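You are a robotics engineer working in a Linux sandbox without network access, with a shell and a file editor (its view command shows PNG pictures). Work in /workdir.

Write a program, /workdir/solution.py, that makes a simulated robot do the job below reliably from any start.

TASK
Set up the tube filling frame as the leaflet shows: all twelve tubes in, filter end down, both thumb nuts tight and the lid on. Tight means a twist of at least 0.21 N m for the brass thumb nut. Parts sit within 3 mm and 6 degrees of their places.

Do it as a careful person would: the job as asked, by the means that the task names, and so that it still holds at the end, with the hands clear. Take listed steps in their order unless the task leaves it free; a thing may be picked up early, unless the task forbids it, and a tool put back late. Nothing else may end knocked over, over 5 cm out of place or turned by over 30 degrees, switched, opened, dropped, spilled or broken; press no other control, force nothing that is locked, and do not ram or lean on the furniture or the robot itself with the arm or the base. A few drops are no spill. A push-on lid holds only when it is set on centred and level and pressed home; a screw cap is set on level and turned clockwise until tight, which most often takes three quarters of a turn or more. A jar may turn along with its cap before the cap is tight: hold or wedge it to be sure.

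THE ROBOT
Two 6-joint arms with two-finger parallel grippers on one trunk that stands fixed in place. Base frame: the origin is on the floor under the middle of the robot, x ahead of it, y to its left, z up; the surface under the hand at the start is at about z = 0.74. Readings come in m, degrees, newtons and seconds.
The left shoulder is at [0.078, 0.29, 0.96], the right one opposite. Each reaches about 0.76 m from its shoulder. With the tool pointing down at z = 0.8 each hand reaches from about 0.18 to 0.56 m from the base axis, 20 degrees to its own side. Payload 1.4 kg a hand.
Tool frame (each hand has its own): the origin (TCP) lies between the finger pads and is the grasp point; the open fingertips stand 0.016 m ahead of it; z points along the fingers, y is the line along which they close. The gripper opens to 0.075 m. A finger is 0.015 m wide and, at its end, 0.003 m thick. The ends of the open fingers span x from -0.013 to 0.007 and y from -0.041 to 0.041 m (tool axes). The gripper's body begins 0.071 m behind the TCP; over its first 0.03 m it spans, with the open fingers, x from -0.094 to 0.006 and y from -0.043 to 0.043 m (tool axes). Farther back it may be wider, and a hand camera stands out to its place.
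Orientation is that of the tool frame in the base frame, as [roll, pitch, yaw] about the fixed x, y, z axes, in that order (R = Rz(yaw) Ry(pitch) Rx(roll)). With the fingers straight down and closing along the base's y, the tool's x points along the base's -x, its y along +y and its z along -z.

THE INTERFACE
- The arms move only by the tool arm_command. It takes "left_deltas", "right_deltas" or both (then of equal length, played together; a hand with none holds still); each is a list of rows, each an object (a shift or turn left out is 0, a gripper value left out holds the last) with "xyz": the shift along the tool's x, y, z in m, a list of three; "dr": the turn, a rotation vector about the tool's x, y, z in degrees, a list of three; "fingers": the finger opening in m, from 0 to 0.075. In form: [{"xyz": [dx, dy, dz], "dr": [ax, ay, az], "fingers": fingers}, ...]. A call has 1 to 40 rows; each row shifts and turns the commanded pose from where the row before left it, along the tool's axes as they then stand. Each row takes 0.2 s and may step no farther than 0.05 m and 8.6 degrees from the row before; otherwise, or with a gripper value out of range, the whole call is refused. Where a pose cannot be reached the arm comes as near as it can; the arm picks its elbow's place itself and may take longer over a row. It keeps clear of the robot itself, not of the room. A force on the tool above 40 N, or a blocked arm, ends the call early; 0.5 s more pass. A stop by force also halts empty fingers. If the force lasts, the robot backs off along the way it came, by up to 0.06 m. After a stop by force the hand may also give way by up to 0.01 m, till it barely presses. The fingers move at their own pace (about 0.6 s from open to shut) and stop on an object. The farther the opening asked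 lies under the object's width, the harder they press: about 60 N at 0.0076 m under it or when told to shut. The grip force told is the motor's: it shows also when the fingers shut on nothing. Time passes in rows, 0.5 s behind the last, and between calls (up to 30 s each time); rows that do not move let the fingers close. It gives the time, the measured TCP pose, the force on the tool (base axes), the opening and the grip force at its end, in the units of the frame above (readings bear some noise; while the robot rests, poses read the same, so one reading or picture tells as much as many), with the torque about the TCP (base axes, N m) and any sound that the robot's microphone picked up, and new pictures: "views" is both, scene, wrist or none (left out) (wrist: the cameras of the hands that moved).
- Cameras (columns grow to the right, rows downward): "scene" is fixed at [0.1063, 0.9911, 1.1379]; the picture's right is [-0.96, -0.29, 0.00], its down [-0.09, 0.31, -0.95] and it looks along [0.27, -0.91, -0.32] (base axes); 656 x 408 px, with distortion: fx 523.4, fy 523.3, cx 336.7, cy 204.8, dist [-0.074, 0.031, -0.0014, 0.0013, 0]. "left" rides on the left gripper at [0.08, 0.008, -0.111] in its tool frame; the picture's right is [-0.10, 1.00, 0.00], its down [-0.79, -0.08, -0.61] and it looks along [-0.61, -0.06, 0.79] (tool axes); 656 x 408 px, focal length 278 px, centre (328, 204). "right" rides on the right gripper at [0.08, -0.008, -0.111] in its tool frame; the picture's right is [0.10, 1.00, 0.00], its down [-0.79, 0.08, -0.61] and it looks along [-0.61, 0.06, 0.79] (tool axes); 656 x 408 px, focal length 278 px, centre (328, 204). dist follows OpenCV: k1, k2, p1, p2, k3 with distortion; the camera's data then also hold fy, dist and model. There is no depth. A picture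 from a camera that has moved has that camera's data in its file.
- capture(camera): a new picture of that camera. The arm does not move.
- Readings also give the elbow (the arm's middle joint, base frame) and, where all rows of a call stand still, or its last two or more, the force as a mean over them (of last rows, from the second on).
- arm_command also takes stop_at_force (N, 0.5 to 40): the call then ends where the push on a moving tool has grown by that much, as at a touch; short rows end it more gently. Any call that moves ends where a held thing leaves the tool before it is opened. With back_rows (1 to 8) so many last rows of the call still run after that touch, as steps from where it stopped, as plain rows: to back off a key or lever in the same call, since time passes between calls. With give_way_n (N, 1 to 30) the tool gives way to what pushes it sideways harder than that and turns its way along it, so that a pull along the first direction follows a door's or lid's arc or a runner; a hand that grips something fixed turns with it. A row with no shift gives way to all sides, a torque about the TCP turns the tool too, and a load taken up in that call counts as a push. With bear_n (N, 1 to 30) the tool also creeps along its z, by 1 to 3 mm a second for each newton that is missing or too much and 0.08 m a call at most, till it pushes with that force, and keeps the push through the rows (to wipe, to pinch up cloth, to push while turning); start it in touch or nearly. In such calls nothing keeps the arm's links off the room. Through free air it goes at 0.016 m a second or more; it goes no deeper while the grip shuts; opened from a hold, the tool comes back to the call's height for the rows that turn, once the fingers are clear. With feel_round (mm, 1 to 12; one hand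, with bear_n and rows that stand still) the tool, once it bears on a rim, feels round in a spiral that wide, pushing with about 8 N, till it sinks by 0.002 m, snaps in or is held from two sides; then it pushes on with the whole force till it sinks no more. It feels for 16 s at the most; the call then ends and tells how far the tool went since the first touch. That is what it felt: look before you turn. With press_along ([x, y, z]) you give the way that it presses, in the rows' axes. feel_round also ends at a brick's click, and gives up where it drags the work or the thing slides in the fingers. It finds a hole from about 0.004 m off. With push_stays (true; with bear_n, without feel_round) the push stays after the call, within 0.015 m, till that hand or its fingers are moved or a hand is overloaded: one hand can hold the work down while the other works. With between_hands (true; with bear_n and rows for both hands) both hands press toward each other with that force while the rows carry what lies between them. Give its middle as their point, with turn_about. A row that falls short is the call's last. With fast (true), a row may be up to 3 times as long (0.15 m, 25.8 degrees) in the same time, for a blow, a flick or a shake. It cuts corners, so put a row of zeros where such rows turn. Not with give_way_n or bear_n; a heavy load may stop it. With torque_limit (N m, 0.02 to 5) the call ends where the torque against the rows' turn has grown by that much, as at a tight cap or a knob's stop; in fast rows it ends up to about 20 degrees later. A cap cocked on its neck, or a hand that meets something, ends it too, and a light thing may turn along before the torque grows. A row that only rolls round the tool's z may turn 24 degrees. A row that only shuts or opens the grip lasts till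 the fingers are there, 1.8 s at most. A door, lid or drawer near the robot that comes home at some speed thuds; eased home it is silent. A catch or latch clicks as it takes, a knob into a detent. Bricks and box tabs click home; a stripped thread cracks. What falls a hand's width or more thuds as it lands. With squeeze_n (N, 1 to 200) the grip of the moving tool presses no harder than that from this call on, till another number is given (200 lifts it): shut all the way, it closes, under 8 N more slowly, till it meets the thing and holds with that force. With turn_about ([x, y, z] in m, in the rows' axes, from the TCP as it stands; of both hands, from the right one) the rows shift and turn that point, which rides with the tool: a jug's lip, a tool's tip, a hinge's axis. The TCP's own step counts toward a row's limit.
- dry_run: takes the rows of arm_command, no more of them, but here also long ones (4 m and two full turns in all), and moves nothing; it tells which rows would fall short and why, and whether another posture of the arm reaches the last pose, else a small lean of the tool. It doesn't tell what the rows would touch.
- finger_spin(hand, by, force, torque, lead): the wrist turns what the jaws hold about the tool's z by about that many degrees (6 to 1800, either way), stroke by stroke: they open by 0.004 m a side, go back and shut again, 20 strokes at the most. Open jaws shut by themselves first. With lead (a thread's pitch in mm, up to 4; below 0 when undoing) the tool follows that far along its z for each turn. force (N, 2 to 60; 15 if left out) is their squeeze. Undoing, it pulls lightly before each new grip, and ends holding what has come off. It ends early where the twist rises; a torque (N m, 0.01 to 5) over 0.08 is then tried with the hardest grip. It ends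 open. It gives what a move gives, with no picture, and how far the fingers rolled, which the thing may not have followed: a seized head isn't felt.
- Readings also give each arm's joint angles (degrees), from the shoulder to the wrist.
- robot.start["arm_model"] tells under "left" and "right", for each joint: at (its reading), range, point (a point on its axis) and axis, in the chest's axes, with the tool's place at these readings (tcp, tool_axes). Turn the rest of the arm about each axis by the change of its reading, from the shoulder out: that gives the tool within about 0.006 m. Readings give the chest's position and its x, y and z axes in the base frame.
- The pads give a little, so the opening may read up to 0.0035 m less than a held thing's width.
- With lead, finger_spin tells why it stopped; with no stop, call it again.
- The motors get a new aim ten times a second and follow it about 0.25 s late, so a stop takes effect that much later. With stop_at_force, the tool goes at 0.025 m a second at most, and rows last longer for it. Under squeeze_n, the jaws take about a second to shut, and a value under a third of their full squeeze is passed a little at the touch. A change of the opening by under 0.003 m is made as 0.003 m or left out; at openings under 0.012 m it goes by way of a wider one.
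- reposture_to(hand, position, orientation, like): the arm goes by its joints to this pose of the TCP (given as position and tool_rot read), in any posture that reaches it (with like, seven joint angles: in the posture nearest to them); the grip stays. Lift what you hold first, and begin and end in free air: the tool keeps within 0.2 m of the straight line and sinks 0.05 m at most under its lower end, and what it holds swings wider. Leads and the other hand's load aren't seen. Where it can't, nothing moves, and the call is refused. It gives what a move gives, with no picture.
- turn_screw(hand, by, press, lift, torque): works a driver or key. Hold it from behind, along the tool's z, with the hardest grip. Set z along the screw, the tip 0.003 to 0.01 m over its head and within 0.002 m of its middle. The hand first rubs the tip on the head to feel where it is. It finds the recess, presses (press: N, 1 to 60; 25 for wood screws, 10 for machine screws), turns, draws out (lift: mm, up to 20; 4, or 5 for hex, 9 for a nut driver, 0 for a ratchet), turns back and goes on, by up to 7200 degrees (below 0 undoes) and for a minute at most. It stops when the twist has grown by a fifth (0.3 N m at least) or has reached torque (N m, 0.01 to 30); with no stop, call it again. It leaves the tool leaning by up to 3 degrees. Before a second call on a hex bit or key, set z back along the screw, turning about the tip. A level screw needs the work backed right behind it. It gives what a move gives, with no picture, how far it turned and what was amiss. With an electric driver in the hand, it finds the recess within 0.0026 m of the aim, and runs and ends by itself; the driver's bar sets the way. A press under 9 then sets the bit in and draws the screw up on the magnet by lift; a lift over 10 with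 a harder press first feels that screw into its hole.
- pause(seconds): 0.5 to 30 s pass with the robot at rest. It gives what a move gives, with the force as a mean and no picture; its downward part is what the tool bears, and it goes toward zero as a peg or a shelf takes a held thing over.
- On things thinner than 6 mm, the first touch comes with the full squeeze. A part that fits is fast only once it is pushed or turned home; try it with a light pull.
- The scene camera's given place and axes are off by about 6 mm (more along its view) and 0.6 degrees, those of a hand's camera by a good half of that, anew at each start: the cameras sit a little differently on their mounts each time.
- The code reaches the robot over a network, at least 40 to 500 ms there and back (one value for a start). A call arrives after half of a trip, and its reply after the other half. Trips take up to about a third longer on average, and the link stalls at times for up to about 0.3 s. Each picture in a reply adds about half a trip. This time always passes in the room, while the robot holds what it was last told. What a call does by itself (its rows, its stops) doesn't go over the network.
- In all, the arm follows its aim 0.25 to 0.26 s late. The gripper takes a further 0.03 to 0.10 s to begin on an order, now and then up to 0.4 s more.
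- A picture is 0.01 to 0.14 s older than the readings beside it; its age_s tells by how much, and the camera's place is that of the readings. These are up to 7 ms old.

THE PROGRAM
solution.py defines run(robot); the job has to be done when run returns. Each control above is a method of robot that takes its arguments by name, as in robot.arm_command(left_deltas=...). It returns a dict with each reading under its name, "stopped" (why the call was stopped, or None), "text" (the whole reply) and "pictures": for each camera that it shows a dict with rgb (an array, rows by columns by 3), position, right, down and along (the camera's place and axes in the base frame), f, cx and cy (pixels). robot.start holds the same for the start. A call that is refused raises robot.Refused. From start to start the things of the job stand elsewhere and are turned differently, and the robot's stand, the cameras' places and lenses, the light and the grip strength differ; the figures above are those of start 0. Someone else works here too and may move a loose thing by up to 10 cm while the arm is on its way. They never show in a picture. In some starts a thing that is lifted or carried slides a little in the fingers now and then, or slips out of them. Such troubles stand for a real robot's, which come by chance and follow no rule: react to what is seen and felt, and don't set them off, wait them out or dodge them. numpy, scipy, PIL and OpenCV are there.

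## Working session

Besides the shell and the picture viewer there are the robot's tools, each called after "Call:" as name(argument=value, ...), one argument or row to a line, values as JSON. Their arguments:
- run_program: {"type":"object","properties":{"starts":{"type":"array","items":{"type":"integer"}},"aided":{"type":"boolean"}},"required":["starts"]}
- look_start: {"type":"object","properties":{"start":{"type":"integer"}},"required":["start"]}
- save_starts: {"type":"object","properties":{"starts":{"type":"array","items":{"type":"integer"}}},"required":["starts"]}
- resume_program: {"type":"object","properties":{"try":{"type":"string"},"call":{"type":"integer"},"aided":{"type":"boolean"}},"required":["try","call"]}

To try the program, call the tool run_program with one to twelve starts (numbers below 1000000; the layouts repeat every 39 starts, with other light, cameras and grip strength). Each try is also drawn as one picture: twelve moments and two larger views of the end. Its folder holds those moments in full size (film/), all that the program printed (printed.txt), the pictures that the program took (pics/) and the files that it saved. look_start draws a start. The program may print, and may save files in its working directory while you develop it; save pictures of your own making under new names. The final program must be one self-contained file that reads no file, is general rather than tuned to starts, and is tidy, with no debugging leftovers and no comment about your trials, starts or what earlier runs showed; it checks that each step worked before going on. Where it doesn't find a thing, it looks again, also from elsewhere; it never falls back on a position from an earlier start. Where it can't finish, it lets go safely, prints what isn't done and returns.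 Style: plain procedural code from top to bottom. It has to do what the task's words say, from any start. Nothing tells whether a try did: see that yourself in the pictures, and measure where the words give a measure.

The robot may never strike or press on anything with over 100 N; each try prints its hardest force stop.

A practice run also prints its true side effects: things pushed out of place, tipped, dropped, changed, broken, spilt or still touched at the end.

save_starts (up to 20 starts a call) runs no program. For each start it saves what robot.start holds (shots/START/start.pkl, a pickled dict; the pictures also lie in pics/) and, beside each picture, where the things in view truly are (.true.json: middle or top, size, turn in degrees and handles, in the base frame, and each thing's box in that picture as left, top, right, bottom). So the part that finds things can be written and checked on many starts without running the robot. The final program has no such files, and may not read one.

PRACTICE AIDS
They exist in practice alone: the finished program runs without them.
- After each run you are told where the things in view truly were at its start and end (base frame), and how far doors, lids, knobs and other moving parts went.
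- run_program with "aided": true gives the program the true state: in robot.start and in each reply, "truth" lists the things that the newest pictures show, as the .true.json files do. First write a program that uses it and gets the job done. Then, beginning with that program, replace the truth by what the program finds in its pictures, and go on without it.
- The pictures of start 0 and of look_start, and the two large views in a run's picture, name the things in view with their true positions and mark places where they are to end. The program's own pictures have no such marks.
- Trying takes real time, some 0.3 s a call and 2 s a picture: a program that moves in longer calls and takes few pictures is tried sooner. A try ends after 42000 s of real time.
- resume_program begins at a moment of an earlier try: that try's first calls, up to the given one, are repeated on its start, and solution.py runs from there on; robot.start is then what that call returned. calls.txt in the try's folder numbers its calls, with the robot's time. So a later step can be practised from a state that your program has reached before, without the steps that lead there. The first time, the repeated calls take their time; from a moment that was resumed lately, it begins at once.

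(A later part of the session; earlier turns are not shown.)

```bash
cd /workdir; cat src/a_core.py
```

```text
"""Set up the tube filling frame: pad, block, twelve tubes, sleeves, tray, thumb nuts and lid.

Lengths are in mm, angles in radians, and z counts from the table top. One Kalman filter holds the errors of both
arms and the poses of all parts; every picture of a hand camera corrects it by the parts' edges.
"""
import itertools

import cv2
import numpy as np
from scipy.spatial.transform import Rotation

DEG = np.pi / 180
TABLE_HEIGHT = 740.0
SIDE = {"left": 1, "right": -1}
OTHER = {"left": "right", "right": "left"}
S = {}

# ---------------------------------------------------------------- rigid motions


def shift(x=0.0, y=0.0, z=0.0):
    x, y, z = np.broadcast_arrays(x, y, z)
    pose = np.tile(np.eye(4), x.shape + (1, 1))
    pose[..., 0, 3], pose[..., 1, 3], pose[..., 2, 3] = x, y, z
    return pose


def turn(axis, angle):
    pose = np.tile(np.eye(4), np.shape(angle) + (1, 1))
    i, j = (axis + 1) % 3, (axis + 2) % 3
    pose[..., i, i] = pose[..., j, j] = np.cos(angle)
    pose[..., j, i], pose[..., i, j] = np.sin(angle), -np.sin(angle)
    return pose


def flat(x, y, yaw=0.0):
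    return shift(x, y) @ turn(2, yaw)


def inverse(pose):
    result = pose.copy()
    result[..., :3, :3] = np.swapaxes(pose[..., :3, :3], -1, -2)
    result[..., :3, 3] = -(pose[..., None, :3, 3] @ pose[..., :3, :3])[..., 0, :]
    return result


def apply(pose, points):
    points = np.asarray(points, float)
    if points.ndim == 1:
        return pose[..., :3, :3] @ points + pose[..., :3, 3]
    return points @ np.swapaxes(pose[..., :3, :3], -1, -2) + pose[..., None, :3, 3]


def to_pose(step):
    pose = shift(*step[3:])
    pose[:3, :3] = cv2.Rodrigues(np.array(step[:3], float))[0]
    return pose


def to_step(pose):
    return np.r_[Rotation.from_matrix(pose[:3, :3]).as_rotvec(), pose[:3, 3]]


def adjoint(pose):
    matrix = np.zeros((6, 6))
    matrix[:3, :3] = matrix[3:, 3:] = pose[:3, :3]
    matrix[3:, :3] = np.cross(pose[:3, 3], pose[:3, :3].T).T
    return matrix


def length(vectors):
    return np.linalg.norm(vectors, axis=-1)


def unit(vectors):
    return vectors / (length(vectors)[..., None] + 1e-12)


def heading(pose):
    return np.arctan2(pose[..., 1, 0], pose[..., 0, 0])


def wrap(angle, period=2 * np.pi):
    return (angle + period / 2) % period - period / 2


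def spread(turns, shifts):
    """Six standard deviations from degrees and mm."""
    return np.r_[np.broadcast_to(turns, 3) * DEG, np.broadcast_to(shifts, 3)]


# ---------------------------------------------------------------- arms

SHOULDER = {hand: shift(60, 300 * side, 220) for hand, side in SIDE.items()}
LINKS = (shift(), shift(20), shift(0, 0, 264), shift(-60, 0, 245), shift(0, 0, 74), shift())
AXES = (2, 1, 1, 1, 0, 2)
WRIST_TO_TCP = shift(44, 0, 166.3)
JOINT_LOW = np.array([-125, -80, -90, -84, -84, -113]) * DEG
# near the straight arm a degree of the elbow gives little reach, so there it counts for less room
ELBOW_ROOM = np.array([(-60, 14, 22, 31.5, 52, 165), (-120, -5.5, -4, 0, 16, 129)]) * DEG
JOINT_HIGH = np.array([125, 112, 165, 84, 84, 113]) * DEG
LINK_MASSES = [(1, (0, 0, 130), 1.4), (2, (-50, 0, 120), 1.0), (3, (20, 0, 50), 0.45), (4, (0, 0, 30), 0.4),
               (5, (5, 0, 80), 0.65)]
OFFSET, SAG, STAND, MOUNT, PLAY = (slice(i, i + 6) for i in range(0, 30, 6))
ARM_SLOT = {"left": slice(0, 30), "right": slice(30, 60)}
PLAY_SPREAD = np.array([0.08, 0.07, 0.07, 0.14, 0.14, 0.22]) * DEG
ARM_MEAN = np.r_[np.array([0, 0.3, 0, 0, 0, 0, 0, 0.04, 0.04, 0.65, 0.9, 0.3, 0, -0.85, 0]) * DEG, np.zeros(15)]
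ARM_SPREAD = np.r_[np.array([1, 0.6, 0.8, 3, 2, 3, 0.01, 0.04, 0.04, 0.3, 0.4, 0.3]) * DEG,
                   spread(0.3, (8, 5, 3)), spread(0.35, 4), PLAY_SPREAD]


def azimuth(hand, pose):
    return np.arctan2(*(pose - SHOULDER[hand])[1::-1, 3])


def link_frames(hand, joints):
    frames, pose = [], SHOULDER[hand]
    for i in range(6):
        pose = pose @ LINKS[i] @ turn(AXES[i], joints[..., i])
        frames.append(pose)
    return frames + [pose @ WRIST_TO_TCP]


def ideal_joints(hand, pose):
    """Joint angles of a faultless arm for tool poses. Out of reach, the elbow's angle falls on below its range."""
    wrist = inverse(SHOULDER[hand]) @ pose @ inverse(WRIST_TO_TCP)
    pan = np.arctan2(wrist[..., 1, 3], wrist[..., 0, 3])
    local = turn(2, -pan) @ wrist
    pitch = np.arctan2(local[..., 0, 2], local[..., 2, 2]) % (2 * np.pi)
    out, up = local[..., 0, 3] - 20 - 74 * np.sin(pitch), local[..., 2, 3] - 74 * np.cos(pitch)
    upper, fore = 264, np.hypot(60, 245)
    cosine = (out ** 2 + up ** 2 - upper ** 2 - fore ** 2) / (2 * upper * fore)
    bend = np.arccos(cosine.clip(-1, 1))
    shoulder = np.arctan2(out, up) - np.arctan2(fore * np.sin(bend), upper + fore * np.cos(bend))
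    elbow = bend + np.arctan2(60, 245) - np.maximum(cosine - 1, 0)
    return np.stack([pan, shoulder, elbow, pitch - shoulder - elbow, -np.arcsin(local[..., 1, 2].clip(-1, 1)),
                     np.arctan2(local[..., 1, 0], local[..., 1, 1])], -1)


def gravity_torques(hand, joints, masses):
    frames, torques = link_frames(hand, joints), np.zeros(6)
    origins, axes = np.array(frames)[:6, :3, 3], np.array(frames)[range(6), :3, AXES]
    for link, point, mass in masses:
        levers = apply(frames[link], point) - origins
        torques[:link + 1] += 0.00981 * mass * (levers[:, 0] * axes[:, 1] - levers[:, 1] * axes[:, 0])[:link + 1]
    return torques


def loads(hand):
    return [(6, S["pose"][name][:3, 3], MASS[kind(name)]) for name in children(hand)]


def weight_torques(hand, joints):
    return gravity_torques(hand, joints, LINK_MASSES + loads(hand))


def stand_error(hand):
    return SHOULDER[hand] @ to_pose(S["arms"][ARM_SLOT[hand]][STAND]) @ inverse(SHOULDER[hand])


def true_tool(hand, joints):
    """The tool's true pose at these joint readings, and how it depends on the filter's state."""
    errors, torques, stand = S["arms"][ARM_SLOT[hand]], weight_torques(hand, joints), stand_error(hand)
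    frames = [stand @ f for f in link_frames(hand, joints + errors[OFFSET] + errors[SAG] * torques + errors[PLAY])]
    axes = np.array([frames[i][:3, AXES[i]] for i in range(6)])
    twists = np.c_[axes, np.cross([f[:3, 3] for f in frames[:6]], axes)].T
    jacobian = np.zeros((6, len(S["cov"])))
    jacobian[:, ARM_SLOT[hand]] = np.c_[twists, twists * torques, adjoint(SHOULDER[hand]), np.zeros((6, 6)), twists]
    return frames[6], jacobian


def true_camera(view):
    hand = view["hand"]
    pose, jacobian = true_tool(hand, view["joints"])
    pose = pose @ S["mount"][hand] @ to_pose(S["arms"][ARM_SLOT[hand]][MOUNT])
    jacobian[:, ARM_SLOT[hand]][:, MOUNT] = adjoint(pose)
    return pose, jacobian


def tool(hand):
    return true_tool(hand, S["joints"][hand])[0]


def true_joints(hand, poses):
    return ideal_joints(hand, inverse(stand_error(hand)) @ poses)


def joint_room(hand, angles):
    """How far true joint angles lie inside their limits."""
    readings = angles - S["arms"][ARM_SLOT[hand]][OFFSET]
    room = np.minimum(readings - JOINT_LOW, JOINT_HIGH - readings).min(-1)
    return np.minimum(room, np.interp(angles[..., 2], *ELBOW_ROOM))


def readings_at(hand, angles):
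    errors = S["arms"][ARM_SLOT[hand]]
    joints = angles - errors[OFFSET] - errors[PLAY]
    return joints - errors[SAG] * weight_torques(hand, joints)


def joints_for(hand, pose):
    """The joint readings at which the tool truly has this pose."""
    return readings_at(hand, true_joints(hand, pose))


# ---------------------------------------------------------------- parts

WOOD, BLUE, RED, BRASS, YELLOW, CORK, PALE, PAPER, BLACK, LIGHT, ANY = range(11)
POSTS = (-112, 112)
POST_TOP = 151
BLOCK_HOLES = [(28 * i - 70, y) for i in range(6) for y in (-14, 14)]
RACK_HOLES = [(32 * i - 80, y) for i in range(6) for y in (-18, 18)]
# form, colour, x, y, half length or radius, half width, bottom and top; a plate shows only the outline of its top,
# and a wall only the outer side of that
SOLIDS = {
    "base": [("box", BLUE, 0, 0, 134.7, 39.4, 0.8, 14.5)] + [("rod", ANY, x, 0, 4, 4, 15, 149.6) for x in POSTS],
    "pad": [("box", RED, 0, 0, 128, 28, 0.5, 8)],
    "block": [("box", PALE, 0, 0, 128, 28, 0.6, 30)],
    "rack": [("box", ANY, 0, 0, 100, 37, 0, 29.5)],
    "tube": [("rod", PAPER, 0, 0, 3.92, 3.92, 30, 100), ("rod", CORK, 0, 0, 3.92, 3.92, 0, 30)],
    "sleeve": [("rod", BLACK, 0, 0, 11, 11, 0.3, 71)],
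    "tray": [("plate", PALE, 0, 0, 127.8, 27.6, 0, 8.5)]
    + [("wall", PALE, 0, y, 88, 1.4, 9, 22.4) for y in (-26.4, 26.4)]
    + [("wall", ANY, x, 0, 1.2, 25, 9, 22.4) for x in (-86.2, 86.2)],
    "nut": [("rod", BRASS, 0, 0, 14.25, 14.25, 16, 27), ("rod", BRASS, 0, 0, 9, 9, 0, 16)],
    "lid": [("plate", YELLOW, 0, 0, 88, 28, 0, 10), ("rod", BLACK, 0, 0, 9.9, 9.9, 10, 29.3)],
}
# x, y, radius and height of the holes' mouths
HOLES = {
    "pad": [(x, 0, 4.6, 7.5) for x in POSTS],
    "block": [(x, 0, 4.4, 29) for x in POSTS] + [(x, y, 4.3, 28.9) for x, y in BLOCK_HOLES],
    "sleeve": [(0, 0, 4.6, 71)],
    "tray": [(x, 0, 4.2, 8.6) for x in POSTS] + [(x, y, 8.8, 8.6) for x, y in BLOCK_HOLES],
    "nut": [(0, 0, 4.5, 27)],
}
MASS = {"base": 0, "pad": 0.13, "block": 0.45, "tube": 0, "sleeve": 0.03, "tray": 0.35, "nut": 0.06, "lid": 0.06}
TUBES = [f"tube {i + 1}" for i in range(12)]
SLEEVES, NUTS = ["sleeve 1", "sleeve 2"], ["nut 1", "nut 2"]
PARTS = ["base", "pad", "lid", "block", "tray", "rack"] + NUTS + SLEEVES + TUBES
PART_SLOT = {name: slice(60 + 6 * i, 66 + 6 * i) for i, name in enumerate(PARTS)}
LONG_PARTS = ("pad", "block", "tray")


def kind(name):
    return name.split()[0]


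def children(parent):
    return [name for name, holder in S["parent"].items() if holder == parent]


def family(name):
    return [name] + [member for child in children(name) for member in family(child)]


def where(name):
    """A part's pose in the room. Each pose is kept relative to what carries the part."""
    if name is None:
        return np.eye(4)
    if name in SIDE:
        return tool(name)
    return where(S["parent"][name]) @ S["pose"][name]


def upright(name):
    """A frame at a part's place that has the room's axes."""
    return shift(*where(name)[:3, 3])


def where_with_jacobian(name):
    if name is None:
        return np.eye(4), np.zeros((6, len(S["cov"])))
    if name in SIDE:
        return true_tool(name, S["joints"][name])
    pose, jacobian = where_with_jacobian(S["parent"][name])
    pose = pose @ S["pose"][name]
    jacobian[:, PART_SLOT[name]] = adjoint(pose)
    return pose, jacobian


def loosen(name, deviations, frame=None):
    """Add doubt to a part's pose, given about the axes of a frame in the room (by default level, at the part)."""
    pose = where(name)
    if frame is None:
        frame = flat(pose[0, 3], pose[1, 3], heading(pose)) @ shift(0, 0, pose[2, 3])
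    factor = adjoint(inverse(pose) @ frame) * deviations
    S["cov"][PART_SLOT[name], PART_SLOT[name]] += factor @ factor.T


def set_pose(name, parent, pose, deviations, frame=None):
    S["parent"][name], S["pose"][name] = parent, inverse(where(parent)) @ pose
    S["cov"][PART_SLOT[name]] = S["cov"][:, PART_SLOT[name]] = 0
    loosen(name, deviations, frame)


def on_table(degrees, distance):
    return spread((0.05, 0.05, degrees), (distance, distance, 0.2))


def correct(change):
    S["arms"] += change[:60]
    for name in S["pose"]:
        S["pose"][name] = S["pose"][name] @ to_pose(change[PART_SLOT[name]])


def age_filter(hand, travel, amount=1):
    """The play in the joints changes when the arm moves."""
    keep = np.exp(-travel / (12 * DEG))
    slot = np.arange(60)[ARM_SLOT[hand]]
    play, offset = slot[PLAY], slot[OFFSET]
    S["arms"][play] *= keep
    S["cov"][play] *= keep
    S["cov"][:, play] *= keep
    S["cov"][play, play] += (1 - keep ** 2) * (amount * PLAY_SPREAD) ** 2
    S["cov"][offset, offset] += (1 - keep ** 2) * (0.2 * PLAY_SPREAD) ** 2


def note_readings(reply):
    S["reply"] = reply
    for hand in SIDE:
        pose = shift(*(1000 * np.array(reply[hand + "_position"]) - (0, 0, TABLE_HEIGHT)))
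        pose[:3, :3] = Rotation.from_euler("xyz", reply[hand + "_tool_rot"], degrees=True).as_matrix()
        joints = ideal_joints(hand, pose)
        if hand in S["joints"]:
            travel = length(joints - S["joints"][hand])
            age_filter(hand, travel + min(10 * travel, 1.5 * DEG))
        S["joints"][hand], S["opening"][hand] = joints, 1000 * reply[hand + "_opening"]


def begin(robot):
    S.clear()
    S.update(robot=robot, arms=np.tile(ARM_MEAN, 2), parent={}, pose={}, joints={}, opening={}, mount={}, fits={},
             cov=np.diag(np.r_[ARM_SPREAD, ARM_SPREAD, np.zeros(6 * len(PARTS))] ** 2),
             wood={})
    note_readings(robot.start)
    S.update(aim=dict(S["joints"]), slack={hand: np.zeros(6) for hand in SIDE}, inland=None, doubted=set(), last={},
             bias={hand: np.zeros(6) for hand in SIDE}, lead={}, hold={}, random=np.random.default_rng(0),
             posture=(None, np.zeros(6)), failures=[])
    for hand in SIDE:
        picture = robot.start["pictures"][hand]
        camera = shift(*(1000 * np.array(picture["position"]) - (0, 0, TABLE_HEIGHT)))
        camera[:3, :3] = Rotation.from_matrix(np.array([picture[k] for k in ("right", "down", "along")]).T).as_matrix()
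        S["mount"][hand] = inverse(link_frames(hand, S["joints"][hand])[6]) @ camera
```

```bash
cd /workdir; cat dev/build.py; cat dev/harness.py
```

```text
import glob
src=''.join(open(f).read() for f in sorted(glob.glob('/workdir/src/[a-z]_*.py'))).rstrip()+'\n'
open('/workdir/dev/main.py','w').write(src)
"""dev wrapper: logs calls, snapshots the state at each picture, traces functions"""
import resource,pickle,shutil,time,sys,importlib.util,traceback,numpy as np,cv2,os,glob
np.set_printoptions(precision=1,suppress=True,linewidth=200)
TRUE={'filling frame base':'base','red rubber pad':'pad','white tube block':'block','black sleeve':'sleeve','cork-tipped tube':'tube','funnel tray':'tray','yellow lid':'lid','brass thumb nut':'nut','wooden tube rack':'rack'}
class Proxy:
    def __init__(s,robot,m): s.r=robot;s.m=m;s.n=0;s.start=robot.start;s.Refused=robot.Refused;s.f=open('log.pkl','wb');s.t=0
    def __getattr__(s,k):
        def call(**a):
            r=getattr(s.r,k)(**a);s.n+=1;s.t=r.get('time_s',s.t)
            pickle.dump(dict(n=s.n,call=k,args=a,reply={x:y for x,y in r.items() if x not in('pictures','arm_model')},aim=dict(s.m.S['aim']),slack=dict(s.m.S['slack'])),s.f);s.f.flush()
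            odd=[l for l in r.get('text','').split('\n') if l and not l.startswith(('left_','right_','chest','time_s','taken','truth','stops so far')) and 'joints allow' not in l and 'picture' not in l and 'camera' not in l]
            if odd: s.m.trace('  !',' | '.join(odd).replace('(the readings are from after the stop); the commanded pose is now the measured one','')[:200])
            return r
        return call
def state(m): 
    S=m.S;return {k:(S[k].astype(np.float32) if k=='cov' else S[k]) for k in S if k not in('robot','fits','ground','inland','chances','reply','views')}
def brief(a):
    if isinstance(a,np.ndarray):
        if a.shape==(4,4): return f'<{a[0,3]:.0f},{a[1,3]:.0f},{a[2,3]:.0f}>'
        return np.array2string(a,precision=1) if a.size<5 else f'#{len(a)}'
    if isinstance(a,dict): return '{}' if 'shown' not in a else ''
    if isinstance(a,(list,tuple)): return '('+','.join(brief(x) for x in a[:4])+')'
    if callable(a): return getattr(a,'__name__','f')
    if isinstance(a,(float,np.floating)): return f'{a:.1f}'
    return str(a)
TRACED='persist draw_in pick put_in_frame put_on_table tow haul thread let_go locate confirm search tighten stroke watch_over recover grip forget detect tow_or_clear'.split()
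def load(robot,src='/workdir/dev/main.py'):
    shutil.copy(src,'main_used.py');sp=importlib.util.spec_from_file_location('main','main_used.py');m=importlib.util.module_from_spec(sp);sp.loader.exec_module(m)
    P=Proxy(robot,m);tf=open('trace.txt','w');os.makedirs('snap',exist_ok=True);os.makedirs('ck',exist_ok=True);m.count=0;depth=[0]
    def trace(*a): print(f'c{P.n} p{m.count} t{P.t:.0f}',' '*depth[0],*a,file=tf,flush=True)
    m.trace=trace;mv=m.make_view
    def make_view(hand,pic):
        m.count+=1;cv2.imwrite(f'snap/{m.count:03d}.png',pic['rgb'][...,::-1])
        pickle.dump(dict(S=state(m),hand=hand,call=P.n,pic={k:v for k,v in pic.items() if k!='rgb'},truth=m.S['reply'].get('truth')),open(f'snap/{m.count:03d}.pkl','wb'))
        return mv(hand,pic)
    m.make_view=make_view;mt=m.map_table
    def map_table(v):
        mt(v);np.savez_compressed('table.npz',**{k:m.S[k].astype(np.float16) for k in('ground','inland','chances')})
    m.map_table=map_table
    def wrap(name):
        f=getattr(m,name)
        def g(*a,**k):
            if name=='detect' and not m.S.get('surveyed'): return f(*a,**k)
            trace(name,*[brief(x) for x in a]);depth[0]+=1
            if name=='persist': m.S['surveyed']=1;pickle.dump(dict(S=state(m),done=list(m.done)),open(f'ck/{P.n}.pkl','wb'))
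            try: r=f(*a,**k)
            except RuntimeError as e:
                if not getattr(e,'told',0): trace('RAISE',str(e)[:70]);e.told=1
                raise
            finally: depth[0]-=1
            if name in('grip','haul','stroke'): h=a[0];R=m.S['reply'];trace(' =',r and (round(r[0],1),' '.join(f'{x:.2f}' for x in r[1])),f"open {m.S['opening'][h]:.1f} {'grip' if name=='grip' else 'G'} {R[h+'_finger_force']} F",R[h+'_contact_force'],'T',R[h+'_torque'])
            if name=='detect': trace(' =',round(r,2))
            return r
        g.__name__=name;setattr(m,name,g)
    for n in TRACED:
        if hasattr(m,n): wrap(n)
    ob=m.observe
    def observe(v):
        r=ob(v);sh=lambda s:' '.join(sorted(n.replace(' ','').replace('tube','t').replace('sleeve','s') for n in s))
        bad=set(m.S['pose'])-v['shown']-v['hidden'];held=''
        for h in m.SIDE:
            for n in m.children(h):
                held+=f" held {n} {'ok' if n in v['shown'] else 'hid' if n in v['hidden'] else 'BAD'} {brief(m.where(n)[:3,3])}"
        trace(' see',v['hand'][0],len(v['shown']),'bad:',sh(bad),held);return r
    m.observe=observe
    se=m.seat_errors
    def seat_errors(name,seat):
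        r=se(name,seat);h=m.carrier(name);k=m.kind(name);d=m.where(name)[:3,3]-(m.where(m.SEATS[k][0])@seat)[:3,3]-(0,0,m.SEATS[k][3])
        rad=m.unit((m.where(name)-m.SHOULDER[h])[:3,3]*(1,1,0));B=np.array([rad,np.cross((0,0,1),rad),(0,0,1)])
        trace(' err',k,B@d,f'side {r[0]:.1f} top {r[1]-m.SEATS[k][3]:.1f}','F',(B@m.S['reply'][h+'_contact_force']));return r
    m.seat_errors=seat_errors
    m.done=[]
    if os.environ.get('SKIPLOST','1')=='1':
        srch=m.search
        def search(name):
            if m.kind(name)!='tube': return srch(name)
            trace('LOST',name);m.set_pose(name,'block',m.where('block')@m.shift(0,-300,-900),m.spread(.1,.1))
        m.search=search
    return m,P
def save(m,name='end.pkl'): pickle.dump(state(m),open(name,'wb'))
def restore(m,P,run,call):
    d=pickle.load(open(f'/workdir/runs/{run}/ck/{call}.pkl','rb'));m.S.clear();m.S.update(d['S']);m.S.setdefault('lead',{});m.S.setdefault('failures',[]);m.S.setdefault('posture',(None,np.zeros(6)));m.S.update(robot=P,fits={},cov=m.S['cov'].astype(float))
    shutil.copy(f'/workdir/runs/{run}/table.npz','table.npz');m.S.update({k:v.astype(np.float32) for k,v in np.load('table.npz').items()})
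    m.note_readings(P.start);m.done[:]=d['done'];P.n=call
def do_audit(m,name):
    _,hand,tools=m.stroke_plan(name);g=tools[len(tools)//2];U=lambda:m.upright(name)
    m.make_room(hand,U()@tools);m.approach(hand,name,m.inverse(m.where(name))@U()@g,39);m.come_down(hand,U()@g);m.settle(hand,U()@g,within=1.2)
    m.grip(hand,name,True);t0=m.tool(hand);c=U();out=[]
    for a in (1,2,3,4,5,6,7,8,10,12):
        m.drive(hand,np.array([m.S['joints'][hand] if a==1 else q,q:=m.joints_for(hand,c@m.turn(2,-a*m.DEG)@m.inverse(c)@t0)]),rest=2) if a==1 else m.command(hand,np.tile(m.S['aim'][hand]-q+(q:=m.joints_for(hand,c@m.turn(2,-a*m.DEG)@m.inverse(c)@t0)),(3,1)))
        out.append(f"{np.degrees(m.wrap(m.heading(t0)-m.heading(m.tool(hand)))):.1f}:{m.S['reply'][hand+'_torque'][2]:.2f}")
    m.trace('AUDIT',f'tilt {np.degrees(np.arccos(-g[2,2])):.0f}',' '.join(out))
    m.set_fingers(hand,39,3);m.travel(hand,m.above(hand,m.tool(hand),39))
def job(robot,upto=None,resume=None,before=None,tubes=12,tight=True,audit=False):
    m,P=load(robot)
    if resume: restore(m,P,*resume)
    else: m.begin(P)
    if upto: m.STEPS=m.STEPS[:m.STEPS.index(upto)+1]
    m.STEPS=[x for x in m.STEPS if x not in m.TUBES[tubes:] and (tight or not x.startswith('tight'))]
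    m.print=lambda *a:m.trace('PRINT',' '.join(map(str,a))[:50])
    try:
        if before: before(m,P)
        if audit and 'lid' in m.STEPS:
            m.STEPS.remove('lid');m.assemble(m.done);m.STEPS.append('lid')
            try: do_audit(m,'nut 1')
            except RuntimeError as e: m.trace('AUDITFAIL',e);m.recover()
        m.assemble(m.done)
        for h in m.SIDE: m.withdraw(h)
    except RuntimeError as e: print('FAILED',e)
    except Exception: print(traceback.format_exc()[-900:])
    save(m);print('done to',m.done[-1:],P.n,'calls',round(P.t),'s',round(time.process_time()),'cpu',sum('Trying' in l for l in open('trace.txt')),'retries',resource.getrusage(0).ru_maxrss>>10,'MB')
    return m,P
```

```bash
cd /workdir; cat src/e_plan.py src/f_watch.py
```

```text
# ---------------------------------------------------------------- grasps and seats

IMPOSSIBLE = 20
WIDTH = {"base": 8, "pad": 56, "block": 56, "tray": 56, "tube": 8, "sleeve": 22, "nut": 28.5, "lid": 20}
OPENING = {"base": 32, "pad": 75, "block": 75, "tray": 75, "tube": 22, "sleeve": 40, "nut": 46, "lid": 40}
# what a part rests on in the frame, at which places and height, and how far it goes down to get there
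SEATS = {
    "pad": ("base", [(0, 0)], 16, POST_TOP - 16),
    "block": ("base", [(0, 0)], 24, POST_TOP - 24),
    "tube": ("block", BLOCK_HOLES, 0, 30),
    "sleeve": ("base", [(x, 0) for x in POSTS], 54, POST_TOP - 54),
    "tray": ("base", [(0, 0)], 125, POST_TOP - 125),
    "nut": ("base", [(x, 0) for x in POSTS], 141, POST_TOP - 141),
    "lid": ("tray", [(0, 0)], 17.5, 6),
}
YAWS = np.arange(0, 360, 15)
PINCH_OPENING = 29


def gripping(x, lowest, yaw, tilt, lean=0):
    """A tool pose with the pads about a point this far ahead of a part's middle, and the lower tip at this height."""
    pose = pointing(0, 0, 0, 0, tilt, lean)
    tips = apply(pose, corners((-5, -39, 16), (7, 39, 16)))
    return turn(2, yaw * DEG) @ shift(x - 6 * pose[0, 2], -6 * pose[1, 2], lowest - tips[:, 2].min()) @ pose


def grasp_table(part):
    """The tool's poses on a part as it takes it and as it then holds it, and what each grasp costs."""
    tilts = (-8, 0, 9, 18, 27, 36, 44)
    rows = {
        "tube": [(0, 72, 0, t, 0, abs(t - 16) / 20) for t in (10, 16, 23, 30, 36, 42, 47)],
        "sleeve": [(-3, np.clip(1.3 * t, 38, 52), 0, t, 0, abs(t - 20) / 30) for t in (0, 10, 20, 30, 40, 50, 58, 68)],
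        "nut": [(-2.5, 15.5, 0, t, 0, abs(t - 10) / 25) for t in (0, 10, 20, 30, 40, 49, 56)]
        + [(-2.5 * np.sign(t), 14, 0, t, 0, 2 + abs(t) / 25) for t in (-70, -55, -42, -30, 64, 76)],
        "lid": [(-2, 12.5, yaw, t, 0, t / 40) for yaw in YAWS[:12] for t in (0, 15, 30, 42, 53)],
        "pad": [(x, 1.5, 0, t, 0, abs(t) / 40 + abs(x) / 70) for x in (2, -30, -58) for t in tilts],
        "block": [(x, 6 - abs(lean) / 4, 0, t, lean, abs(t) / 40 + abs(x) / 30 + abs(lean) / 8)
                  for x in (2, -25) for t in tilts for lean in (0, -8, 8, -15, 15)],
        "tray": [(x, 2.5, 0, t, lean, abs(t) / 40 + abs(x) / 30 + abs(lean) / 6)
                 for x in (0, -35) for t in tilts for lean in (0, -9, 9)],
    }[part]
    taking = np.array([gripping(*row[:5]) for row in rows])
    return taking, taking @ turn(0, -np.array(rows)[:, 4] * DEG), np.array(rows)[:, 5]


GRASPS = {part: grasp_table(part) for part in SEATS}


def symmetries(name):
    return turn(2, (YAWS if kind(name) in ("tube", "sleeve", "nut") else np.array([0, 180])) * DEG)


def spun(name, poses, grasps):
    """Tool poses for part poses, by grasp and by the turns that leave the part the same."""
    return poses[..., None, None, :, :] @ (symmetries(name) @ grasps[:, None])


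def pose_costs(hand, poses, opening=0, maps=None):
    """What tool poses cost for being near the joints' limits, near postures that failed, and near things in the maps."""
    angles = true_joints(hand, poses)
    room = joint_room(hand, angles) / DEG
    costs = np.where(room > 0, 1.5 * ramp(room, 16, 0) ** 2, IMPOSSIBLE - room / 4)
    costs += 0.15 * abs(angles[..., 4:]).sum(-1) + 1.5 * (room > 0) * ramp(angles[..., 2], 48 * DEG, 32 * DEG) ** 2
    for failed_hand, posture in S["failures"][1:]:
        costs += 2 * (failed_hand == hand) * ramp(length(angles - posture), 25 * DEG, 10 * DEG)
    if maps is not None and (room > 0).any():
        points = hand_points(hand, opening)
        touching, near = (crowding(hand, angles[room > 0], points, maps, level) for level in (0, 1))
        costs[room > 0] += IMPOSSIBLE * (touching > 0) + np.minimum(near / 60, 2)
    return costs


def table_costs(hand, name, poses, grasps, maps=None):
    """The cost of taking a part from, or setting it on, these poses; by pose, grasp and turn."""
    tools = spun(name, poses, grasps)
    lifted = shift(0, 0, 30 if kind(name) == "tube" else 15) @ tools
    return np.maximum(pose_costs(hand, tools, OPENING[kind(name)], maps), pose_costs(hand, lifted))


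def seat_costs(hand, name, seats, grasps, maps):
    """The cost of seating a part, by seat, grasp and turn, and how far above its seat it has to be let go."""
    tools, depth = spun(name, seats, grasps), SEATS[kind(name)][3]
    sliding = kind(name) in ("pad", "block", "sleeve")
    drops = np.arange(0, 61, 6) if sliding else np.array([8 * (name in TUBES)])
    costs = np.array([pose_costs(hand, shift(0, 0, drop) @ tools, OPENING[kind(name)], maps) + drop / 25
                      for drop in drops])
    return costs.min(0) + pose_costs(hand, shift(0, 0, depth + 10) @ tools), drops[costs.argmin(0)]


def free_seats(name):
    """The places in the frame that are still open to a part. For a tube, those farthest from the hand come first."""
    support, places, height, _ = SEATS[kind(name)]
    taken = [S["pose"][other][:2, 3] for other in children(support) if kind(other) == kind(name) and other != name]
    seats = np.array([shift(x, y, height) for x, y in places if all(length(spot - (x, y)) > 10 for spot in taken)])
    if kind(name) == "tube":
        distances = length((where(support) @ seats)[:, :3, 3] - SHOULDER[nearer_hand("rack")][:3, 3])
        return seats[[distances.argmax()]]
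    return seats


def seat_poses(name):
    """The free seats in the room, also where the part below isn't in the frame yet."""
    support = SEATS[kind(name)][0]
    if support == "base" or seated(support):
        return where(support) @ free_seats(name)
    return where("base") @ shift(0, 0, SEATS[support][2]) @ free_seats(name)


def seated(name):
    return S["parent"].get(name) == SEATS[kind(name)][0]


def nearer_hand(name):
    return "left" if where(name)[1, 3] > 0 else "right"


def in_batches(rate, items):
    """Rate many items a few at a time, which spares memory."""
    return np.concatenate([rate(items[i:i + 200]) for i in range(0, len(items), 200)])


def best(costs):
    return np.unravel_index(costs.argmin(), costs.shape)


def pick_costs(name, maps):
    taking, _, costs = GRASPS[kind(name)]
    return {hand: table_costs(hand, name, where(name), taking, maps) + costs[:, None] for hand in SIDE}


def grasp_poses(name, grasp, spin):
    """The tool's pose on a part as it takes it and as it then holds it."""
    return [symmetries(name)[spin] @ poses[grasp] for poses in GRASPS[kind(name)][:2]]


def holds_on(name):
    """The tool's pose on a held part as it is and as it was meant to be, and whether these are nearly the same."""
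    holds = np.array([inverse(S["pose"][name]), S["hold"][name]])
    return holds, (abs(to_step(inverse(holds[1]) @ holds[0])) < spread(6, 7)).all()


def direct_plan(name):
    """The cheapest way to take a part straight to its seat: cost, hand and grasp."""
    maps, holding, plans = obstacles(), GRASPS[kind(name)][1], []
    for hand, picks in pick_costs(name, maps).items():
        costs = picks + seat_costs(hand, name, seat_poses(name), holding, maps)[0].min((0, 2))[:, None]
        plans.append((costs.min(), hand, grasp_poses(name, *best(costs))))
    return min(plans, key=lambda plan: plan[0])


def grasp_costs(name):
    return {hand: GRASPS[kind(name)][2] for hand in SIDE}


def onward_costs(name):
    """For each hand and grasp, the cost of seating a part that has been taken."""
    _, holding, costs = GRASPS[kind(name)]
    maps = obstacles([name])
    return {hand: costs + seat_costs(hand, name, seat_poses(name), holding, maps)[0].min((0, 2)) for hand in SIDE}


def outline_points(name):
    _, _, _, _, half_x, half_y, _, _ = SOLIDS[kind(name)][0]
    return lattice((-half_x, -half_y, 0), (half_x, half_y, 0), 18)


def stage_plan(name, holds, onward, keep_clear=None):
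    """The best spot on the table to set a part on: cost, hand, number of the hold, and the part's pose there.

    For each hand, holds gives the tool's poses on the held part and their costs.
    """
    taking, maps = GRASPS[kind(name)][0], obstacles([name])
    blocked = (part_heights(standing([name])) > 0) | (S["ground"] > 0)
    room = distance_from(blocked if keep_clear is None else blocked | keep_clear)
    yaws = np.arange(0, np.pi, np.pi / 18) if len(symmetries(name)) == 2 else np.zeros(1)
    spots = flat(*np.meshgrid(np.arange(200, 720, 18), np.arange(-600, 720, 24), yaws)).reshape(-1, 4, 4)
    index = cells(apply(spots, outline_points(name)))
    gaps, inland = room[index].min(1), S["inland"][index].min(1)
    extra = 2 * ramp(gaps, 65, 15) ** 2 + 2 * ramp(inland, 30, -10) ** 2 + length(spots[:, :2, 3] - where(name)[:2, 3]) / 600
    spots, extra = (each[(gaps > 16) & (inland > (-10 if len(yaws) > 1 else 12))] for each in (spots, extra))

    def rate(chosen, maps):
        sets = [(hand, table_costs(hand, name, spots[chosen], poses, maps) + costs[:, None])
                for hand, (poses, costs) in holds.items() if len(poses)]
        takes = [(table_costs(hand, name, spots[chosen], taking[costs <= costs.min() + 4], maps).min(2)
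                  + costs[costs <= costs.min() + 4]).min(1) for hand, costs in onward.items()]
        return sets, extra[chosen] + np.min([costs.min((1, 2)) for _, costs in sets], 0) + 0.5 * np.min(takes, 0)

    plans = [(np.inf, None, None, None)]
    if not len(spots) or not any(len(poses) for poses, _ in holds.values()):
        return plans[0]
    totals = in_batches(lambda chosen: rate(chosen, None)[1], np.arange(len(spots)))
    for spot in np.argsort(totals)[:150]:
        if totals[spot] + 0.5 > min(plan[0] for plan in plans):
            break
        sets, total = rate([spot], maps)
        hand, costs = min(sets, key=lambda each: each[1].min())
        if costs.min() < IMPOSSIBLE:
            _, hold, spin = best(costs)
            plans.append((total[0], hand, hold, spots[spot] @ symmetries(name)[spin]))
    return min(plans, key=lambda plan: plan[0])


def relay_plan(name, onward, keep_clear=None):
    """The cheapest way to move a part to a better spot: cost, hand and grasp."""
    holding, picks = GRASPS[kind(name)][1], pick_costs(name, obstacles())
    usable = {hand: np.argsort(costs.min(1))[:min(8, (costs.min(1) < IMPOSSIBLE).sum())] for hand, costs in picks.items()}
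    holds = {hand: (holding[grasps], picks[hand].min(1)[grasps]) for hand, grasps in usable.items()}
    cost, hand, hold, _ = stage_plan(name, holds, onward, keep_clear)
    if hand is None:
        return cost, None, None
    grasp = usable[hand][hold]
    return cost, hand, grasp_poses(name, grasp, picks[hand][grasp].argmin())


def pinch_plan(name):
    """How to pinch a far nut by its rim: cost, hand, the tool's pose about the nut, and the stretch to bring it in."""
    maps, plans = obstacles([name]), [(IMPOSSIBLE, None, None, None)]
    for hand, slant, roll, distance in itertools.product(SIDE, (0, -15, 15, -30, 30), (-90, 90), (45, 70, 100)):
        yaw = azimuth(hand, where(name)) / DEG + slant
        way = np.array([np.cos(yaw * DEG), np.sin(yaw * DEG)])
        hold = pointing(*-4 * way, 21.5, yaw, 69) @ turn(2, roll * DEG) @ shift(-1, 0, -16)
        poses = shift(*-np.outer(way, np.linspace(0, distance + 25, 5))) @ upright(name) @ hold
        cost = pose_costs(hand, poses, PINCH_OPENING, maps).max() + abs(slant) / 30 + 100 / distance
        plans.append((cost, hand, hold, -distance * way))
    return min(plans, key=lambda plan: plan[0])


# ---------------------------------------------------------------- towing

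# the height of a post's top, or of the mouth of a post hole
TOW_HEIGHT = {"base": POST_TOP, "pad": 8, "block": 30, "tray": 9}
TOW_STEP = 12


def station_costs(poses):
    """How well the frame could be put together with the base at these poses."""
    def least(hand, x, z, tools, costs):
        return (pose_costs(hand, (poses @ shift(x, 0, z))[:, None] @ np.array(tools)) + costs).min(1)

    def either(name, *arguments):
        return np.min([least(hand, *arguments) + 3 * (hand != nearer_hand(name)) for hand in SIDE], 0)

    tilts, height = np.repeat([0, 10, 20, 27], 2), POST_TOP + 32
    along = [pointing(0, 0, 0, yaw, tilt) for yaw, tilt in zip([0, 180] * 4, tilts)]
    slants = np.repeat([8, 24, 42], 12)
    round_about = [pointing(0, 0, 0, yaw, tilt) for yaw, tilt in zip(np.tile(YAWS[::2], 3), slants)]
    costs = 2 * either("pad", 0, height, along, np.minimum(tilts, 8) / 8 + tilts / 40)
    costs += either("tray", 0, height, along, tilts / 40)
    for x in POSTS:
        costs += np.min([least(hand, x, height + 10, round_about, (slants / 30) ** 2) for hand in SIDE], 0)
        reach = np.min([length((poses @ shift(x) - SHOULDER[hand])[:, :2, 3]) for hand in SIDE], 0)
        costs += (np.maximum(reach - 490, 0) / 45) ** 2
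        costs += least(nearer_hand("rack"), 0.7 * x, 160, round_about, abs(slants - 26) / 15)
    inland = S["inland"][cells(apply(poses, outline_points("base")))].min(1)
    gaps = distance_from(part_heights(["rack"]) > 0)[cells(apply(poses, outline_points("base")))].min(1)
    return costs + 3 * ramp(inland, 20, -25) ** 2 + 4 * ramp(gaps, 70, 10) ** 2


def tow_poses(name):
    """Tool poses for towing, about the point towed, and their costs."""
    if name == "base":
        rows = [(-54 / np.cos(tilt * DEG), yaw, tilt) for yaw in YAWS for tilt in (12, 24, 35, 45, 55)]
        return np.array([pointing(0, 0, *row) for row in rows]), abs(np.array(rows)[:, 2] - 30) / 30
    slants = list(itertools.product((24, 34, 45), (0, 25, 45))) + [(34, 53), (24, 59)]
    rows = [(yaw, tilt, lean) for yaw in YAWS for tilt, size in slants for lean in {size, -size}]
    costs = abs(np.array(rows)[:, 1] - 36) / 30 + abs(np.array(rows)[:, 2]) / 20
    return np.array([pointing(0, 0, 0, *row) for row in rows]) @ shift(-7, 0, -16), costs


def tow_hold(name, start, end, maps):
    """The best way to hold a part while a point of it is towed: cost, hand, and the tool's pose at the start."""
    poses, costs = tow_poses(name)
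    points = np.linspace(start, end, 2 + int(length(end - start) / 45))
    costs = costs + 1.2 * (1 + poses[:, :2, 2] @ unit(end - start) / length(poses[:, :2, 2]))
    tools, plans = shift(*points.T, TOW_HEIGHT[name])[:, None] @ poses, [(np.inf, None, None)]
    for hand in SIDE:
        rough = costs + pose_costs(hand, tools).max(0)
        chosen = np.argsort(rough)[:min(40, (rough < IMPOSSIBLE).sum())]
        if len(chosen):
            fine = costs[chosen] + pose_costs(hand, tools[:, chosen], OPENING["base"] * (name == "base"), maps).max(0)
            plans.append((fine.min(), hand, tools[0, chosen[fine.argmin()]]))
    return min(plans, key=lambda plan: plan[0])


def tow_step(name, states, posts, ways):
    """Where parts (x, y, yaw) get to as the point at a post is towed a step. The base rides on its far end."""
    axes = np.c_[np.cos(states[:, 2]), np.sin(states[:, 2])]
    trail = 215 if name == "base" else 155
    yaws = states[:, 2] + np.sign(posts) * (axes[:, 0] * ways[:, 1] - axes[:, 1] * ways[:, 0]) * TOW_STEP / trail
    points = states[:, :2] + posts[:, None] * axes + TOW_STEP * ways
    return np.c_[points - posts[:, None] * np.c_[np.cos(yaws), np.sin(yaws)], yaws]


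def tow_plan(name, goal_costs, proven):
    """Up to four tows that bring a part to a good pose, and the loose parts that are in their way.

    A tow is its post, its way, and the part's states along it. A plan counts once its last pose is proven.
    """
    maps = obstacles()
    loose = [other for other in children(None) if other not in (name, "rack", "base")
             and min(costs.min() for costs in pick_costs(other, maps).values()) < IMPOSSIBLE]
    room = distance_from((part_heights(standing(loose + family(name))) > 0) | (S["ground"] > 0))
    owners = sum((distance_from(part_heights([other]) > 0) < (38 if name == "base" else 20)) << i
                 for i, other in enumerate(loose)) + np.zeros(GRID_SHAPE, int)
    tolls = np.array([sum(1.5 + (other in LONG_PARTS) for i, other in enumerate(loose) if hit >> i & 1)
                      for hit in range(1 << len(loose))])
    outline, pose, reach = outline_points(name), where(name), 715 if name == "base" else 750
    needed = min(18, room[cells(apply(pose, outline))].min() - 1)
    beam = [(0.0, np.r_[pose[:2, 3], heading(pose)], 0, [])]
    plans = [(goal_costs(pose[None])[0], 0, [])]
    for _ in range(4):
        origins, posts, angles = (each.ravel() for each in np.meshgrid(range(len(beam)), POSTS, YAWS * DEG))
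        ways, hits = np.c_[np.cos(angles), np.sin(angles)], np.array([each[2] for each in beam])[origins]
        paths, alive, ends = [np.array([each[1] for each in beam])[origins]], np.ones(len(origins), bool), []
        reached, least_inland = np.ones((2, len(origins)), bool), -np.inf
        for step in range(22):
            poses = flat(*paths[-1].T)
            points, index = (poses @ shift(posts))[:, :2, 3], cells(apply(poses, outline))
            for i, hand in enumerate(SIDE):
                away = points - SHOULDER[hand][:2, 3]
                reached[i] &= (length(away) < reach) & (length(away) > 240) & ((unit(away) * ways).sum(1) < 0.4)
            pulled = ((points - poses[:, :2, 3]) * ways).sum(1) > -45
            inland = S["inland"][index].min(1)
            alive &= reached.any(0) & pulled & (room[index].min(1) > needed) & (inland > least_inland)
            least_inland = np.maximum(least_inland, np.minimum(-12, inland - 3))
            hits = hits | np.bitwise_or.reduce(owners[index], 1) * (step > 1)
            ends += [(i, step, hits[i]) for i in np.flatnonzero(alive) if step > 1 and step % 2 == 0]
            paths.append(tow_step(name, paths[-1], posts, ways))
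        if not ends:
            break
        paths, (tows, steps, hits) = np.array(paths), np.array(ends).T
        states = paths[steps, tows]
        spent = np.array([each[0] for each in beam])[origins[tows]] + 1 + steps * TOW_STEP / 300
        order = np.argsort(spent + tolls[hits])
        order = order[np.unique((states[order] / (14, 14, 0.13)).round(), axis=0, return_index=True)[1]]
        totals = spent[order] + tolls[hits[order]] + in_batches(goal_costs, flat(*states[order].T))
        ranked = [(total, i, beam[origins[tows[i]]][3] + [(posts[tows[i]], ways[tows[i]], paths[:steps[i] + 1, tows[i]])])
                  for total, i in sorted(zip(totals, order))]
        plans += [(total, hits[i], moves) for total, i, moves in ranked[:300]]
        varied = np.unique([(states[i] / (45, 45, 0.35)).round() for _, i, _ in ranked], axis=0, return_index=True)[1]
        beam = [(spent[i], states[i], hits[i], moves) for _, i, moves in (ranked[k] for k in sorted(varied)[:45])]
    return first_sound_plan(name, sorted(plans, key=lambda plan: plan[0]), loose, proven)


def tow_ends(post, path):
    return (flat(*path[[0, -1]].T) @ shift(post))[:, :2, 3]


def tow_cost(name, post, path, maps):
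    """The cost of a tow, made in halves where no hold serves for all of it, and the states of its first stretch."""
    cost, half = tow_hold(name, *tow_ends(post, path), maps)[0], len(path) // 2
    if cost < IMPOSSIBLE or half < 3:
        return cost / 2 if cost < IMPOSSIBLE else np.inf, path
    cost, stretch = tow_cost(name, post, path[:half + 1], maps)
    return cost if cost == np.inf else cost + 2 + tow_cost(name, post, path[half:], maps)[0], stretch


def first_sound_plan(name, plans, loose, proven):
    """Of plans in the order of their cost, the best whose tows a hand can make."""
    spaces, holds, found = {}, {}, (np.inf, [], [])
    for cost, hit, moves in plans[:400]:
        if cost + 1 > found[0]:
            break
        blockers = [other for i, other in enumerate(loose) if hit >> i & 1]
        if hit not in spaces:
            spaces[hit] = obstacles(family(name) + blockers)
        for post, _, path in moves:
            key = (hit, post, path.tobytes())
            if cost < found[0]:
                holds[key] = holds.get(key) or tow_cost(name, post, path, spaces[hit])[0]
                cost += holds[key]
        if cost < found[0]:
            cost += proven(flat(*moves[-1][2][-1]) if moves else where(name), spaces[hit])
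        if cost < found[0]:
            found = (cost, moves, blockers)
    return found[1:]


def fetch_plan(name):
    """Tows that bring a flat part to where a hand can take it."""
    (taking, _, own), onward = GRASPS[kind(name)], onward_costs(name)
    later = {hand: np.minimum(costs, own + 3 + min(each.min() for each in onward.values()))
             for hand, costs in onward.items()}

    def costs(poses, maps=None):
        return np.min([(table_costs(hand, name, poses, taking, maps).min(-1) + later[hand]).min(-1) for hand in SIDE], 0)

    def proven(pose, maps):
        cost = costs(pose, maps)
        return cost - costs(pose) if cost < IMPOSSIBLE else np.inf

    return tow_plan(name, costs, proven)


def swept(name, moves, margin):
    """The part of the table that a part covers along its tows, with a margin."""
    area = np.zeros(GRID_SHAPE, bool)
    for _, _, path in moves:
        area[cells(apply(flat(*path.T), outline_points(name)))] = True
    return distance_from(area) < margin




def reach_to(name):
    return length((where(name) - SHOULDER[nearer_hand(name)])[:2, 3])


def lane_to(name):
    """The part of the table that a hand needs to reach for a far part, and the loose parts on it, nearest first."""
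    points, area = apply(where(name), outline_points(name)), np.zeros(GRID_SHAPE, bool)
    area[cells(np.linspace(points, points + 160 * unit(SHOULDER[nearer_hand(name)][:3, 3] - points), 12))] = True
    gaps = distance_from(area)
    loose = [other for other in children(None) if other not in (name, "rack", "base")]
    return gaps < 50, sorted((other for other in loose if gaps[part_heights([other]) > 0].min() < 50), key=reach_to)
# ---------------------------------------------------------------- keeping track of the parts

SURE = 0.6
TABLE_MIDDLE = np.array([480.0, 50, 0])


def tipped_poses(name):
    """The ways a part may lie after a fall: a nut on head and neck, or on its head's rim."""
    lying = (shift(-15, 0, 8.6) @ turn(1, 71.8 * DEG), shift(-15, 0, 14.25) @ turn(1, 90 * DEG)) if name in NUTS else ()
    return [turn(2, yaw * DEG) @ pose for pose in lying for yaw in YAWS[::2]]


def bulk(view, name):
    """Of a part and the long parts on it, those that a picture should show, the plainest first."""
    members = [name] + [child for child in children(name) if child in LONG_PARTS]
    return sorted((member for member in members if view["shares"][member] is not None),
                  key=view["weights"].get, reverse=True)


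def agreement(view, name):
    """The share of their edges that fit."""
    weights = np.array([view["weights"][member] for member in bulk(view, name)])
    return weights @ [view["shares"][member] for member in bulk(view, name)] / max(weights.sum(), 1)


def refit(view, name, deviations, frame=None):
    """Fit a part that may have shifted a little."""
    before, shares, needed = remember(), dict(view["shares"]), max(0.66, agreement(view, name) + 0.1)
    loosen(name, deviations, frame)
    plainest = bulk(view, name)[0]
    share = fit(view, plainest, search=True)
    if (share or 0) >= SURE:
        fit_all(view, [member for member in family(name) if member != plainest])
        view["shares"][plainest] = share
        if agreement(view, name) >= needed:
            return True
    S.update(before)
    view["shares"] = shares
    return False


def observe(view):
    """Correct the filter by a picture. Notes which parts it shows in their places, and which it should have shown."""
    held = children("left") + children("right")
    for name in held:
        loosen(name, spread(0.25, 0.25))
    fit_all(view, S["pose"])
    if max((share for share in view["shares"].values() if share is not None), default=1) < SURE:
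        view.update(picture(view["hand"]))
        fit_all(view, S["pose"])
    note_camera(view)
    for name in children(None) + held:
        pose, share = where(name), agreement(view, name)
        if share >= SURE or not bulk(view, name):
            continue
        if name in held:
            if not refit(view, name, spread(4, 4)):
                refit(view, name, spread((2, 14, 2), (6, 1, 6)), tool(S["parent"][name]) @ shift(0, 0, 6))
        elif length(pose[:3, 3] - view["camera"][:3, 3]) < 520 and not refit(view, name, on_table(3, 4)):
            if share < 0.4 and detect([view], name, pose[:2, 3], 130, tipped_poses(name)):
                fit_all(view, family(name))
            elif share < 0.35:
                S["doubted"].add(name)
    view["hidden"] = {name for name, share in view["shares"].items() if share is None}
    view["shown"] = {name for name, share in view["shares"].items() if max(share or 0, agreement(view, name)) >= SURE}
    S["doubted"] -= view["shown"]
    return view


def viewpoint(hand, points, owners, across):
    """A free pose from which this hand's camera has these points near and in plain sight, and its cost.

    It looks across a given direction if it can, and stays where it is unless another place is clearly better.
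    """
    random, maps, count = S["random"], obstacles(), 1500
    centre = points.mean(0)
    yaws = azimuth(hand, shift(*centre)) / DEG + random.uniform(-85, 85, count)
    poses = pointing(0, 0, 0, yaws, random.uniform(-25, 50, count))
    rays = unit(np.c_[random.uniform((-0.8, -0.55), (0.8, -0.12), (count, 2)), np.ones(count)])
    poses[:, :3, 3] = centre - apply(poses @ S["mount"][hand], (rays * random.uniform(200, 520, (count, 1)))[:, None])[:, 0]
    poses[0] = tool(hand)
    cameras, angles = poses @ S["mount"][hand], true_joints(hand, poses)
    local, sights = apply(inverse(cameras), points), centre - cameras[:, :3, 3]
    right, down = (local[..., :2] / np.maximum(local[..., 2:], 1)).transpose(2, 0, 1)
    framed = (abs(right) < 1.1) & (down > -0.68) & (down < np.minimum(0.7 * abs(right) - 0.1, 0.4))
    costs = length(sights) / 100 + 8 * (1 - framed.mean(1)) + pose_costs(hand, poses) + 0.3 * length(angles - angles[0])
    if across is None:
        costs += random.uniform(0, 0.7, count) + 3 * (length(poses[:, :3, 3] - poses[0, :3, 3]) < 30)
    else:
        costs += 5 * (unit(sights) @ unit(across)) ** 2 + (1 if S["failures"] else -0.7) * (np.arange(count) == 0)
    chosen = np.argsort(costs)[:400]
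    chosen = chosen[(costs[chosen] < IMPOSSIBLE) & (arm_gap(hand, angles[chosen]) > 75 - 12 * (chosen == 0))]
    chosen = chosen[(crowding(hand, angles[chosen], hand_points(hand, 0), maps, 2) == 0) | (chosen == 0)][:40]
    centres, found = balls(OTHER[hand], angles_now(OTHER[hand])), [(np.inf, None)]
    for i in chosen:
        sight = np.linspace(cameras[i, :3, 3], points, 15)[:-2]
        covered = (length(sight[:, :, None] - centres) < 0.8 * BALL_RADII).any((0, 2))
        faces = occluders(cameras[i])
        faces = [each[~np.isin(faces[2] // 10, [PARTS.index(name) for name in owners])] for each in faces]
        covered |= hidden(faces, local[i], np.full(len(points), -1))
        found.append((costs[i] + 8 * covered.mean(), poses[i]))
    return min(found, key=lambda each: each[0])


def look_at(points, owners=(), hands=SIDE, across=None):
    """Take a picture of some points with the free hand that sees them better."""
    options = [(*viewpoint(hand, points, owners, across), hand) for hand in hands if not children(hand)]
    _, pose, hand = min(options, key=lambda option: option[0])
    if pose is None:
        raise RuntimeError("no place to look from")
    return observe(picture(hand) if np.allclose(pose, tool(hand)) else travel(hand, pose, 0, look=True))


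def look_at_part(name, hands=SIDE):
    return look_at(apply(where(name), part_points(name)[::11]), family(name), hands)


def forget(name):
    for member in family(name)[::-1]:
        S["last"][member] = where(member)[:3, 3]
        del S["pose"][member], S["parent"][member]
        S["doubted"].discard(member)


def confirm(name):
    """Look at a part, twice if need be. One that doesn't show is given up, unless it carries others."""
    if any(name in look_at_part(name)["shown"] for _ in range(2)):
        return True
    if not children(name):
        forget(name)
    return False


def search(name):
    """Find a part that isn't where it was thought to be: near its last place first, then all over the table."""
    centre, views = where(name)[:3, 3] if name in S["pose"] else S["last"].get(name, TABLE_MIDDLE), []
    support = SEATS[kind(name)][0] if kind(name) in SEATS else None
    for seat in seat_poses(name) if support == "base" or support and seated(support) else ():
        if length(seat[:2, 3] - centre[:2]) < 20:
            set_pose(name, support, seat, spread(0.5, (0.5, 0.5, 2)))
            if confirm(name):
                return
    for radius in (60, 110, 110, 160, 220, 300, 700, 700, 700, 700, 700, 700):
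        spots = GRID[::10, ::10][(S["inland"][::10, ::10] > 0)]
        spots = spots[length(spots[:, :2] - centre[:2]) < max(radius, length(spots[:, :2] - centre[:2]).min() + 60)]
        middle = spots[S["random"].integers(len(spots))] if radius > 150 else spots.mean(0)
        views = views[-5:] + [look_at(spots[length(spots - middle) < 120])]
        if len(views) > 1 and detect(views, name, centre[:2], radius + 60, tipped_poses(name)) and confirm(name):
            return
    raise RuntimeError(f"the {kind(name)} is nowhere to be seen")


def locate(name):
    """Make sure of where a part is."""
    if not confirm(name):
        search(name)


def clear_doubts():
    for name in PARTS:
        if name not in S["pose"]:
            search(name)
    for name in standing():
        if name in S["doubted"] and (name != "rack" or children(name)):
            locate(name)
```

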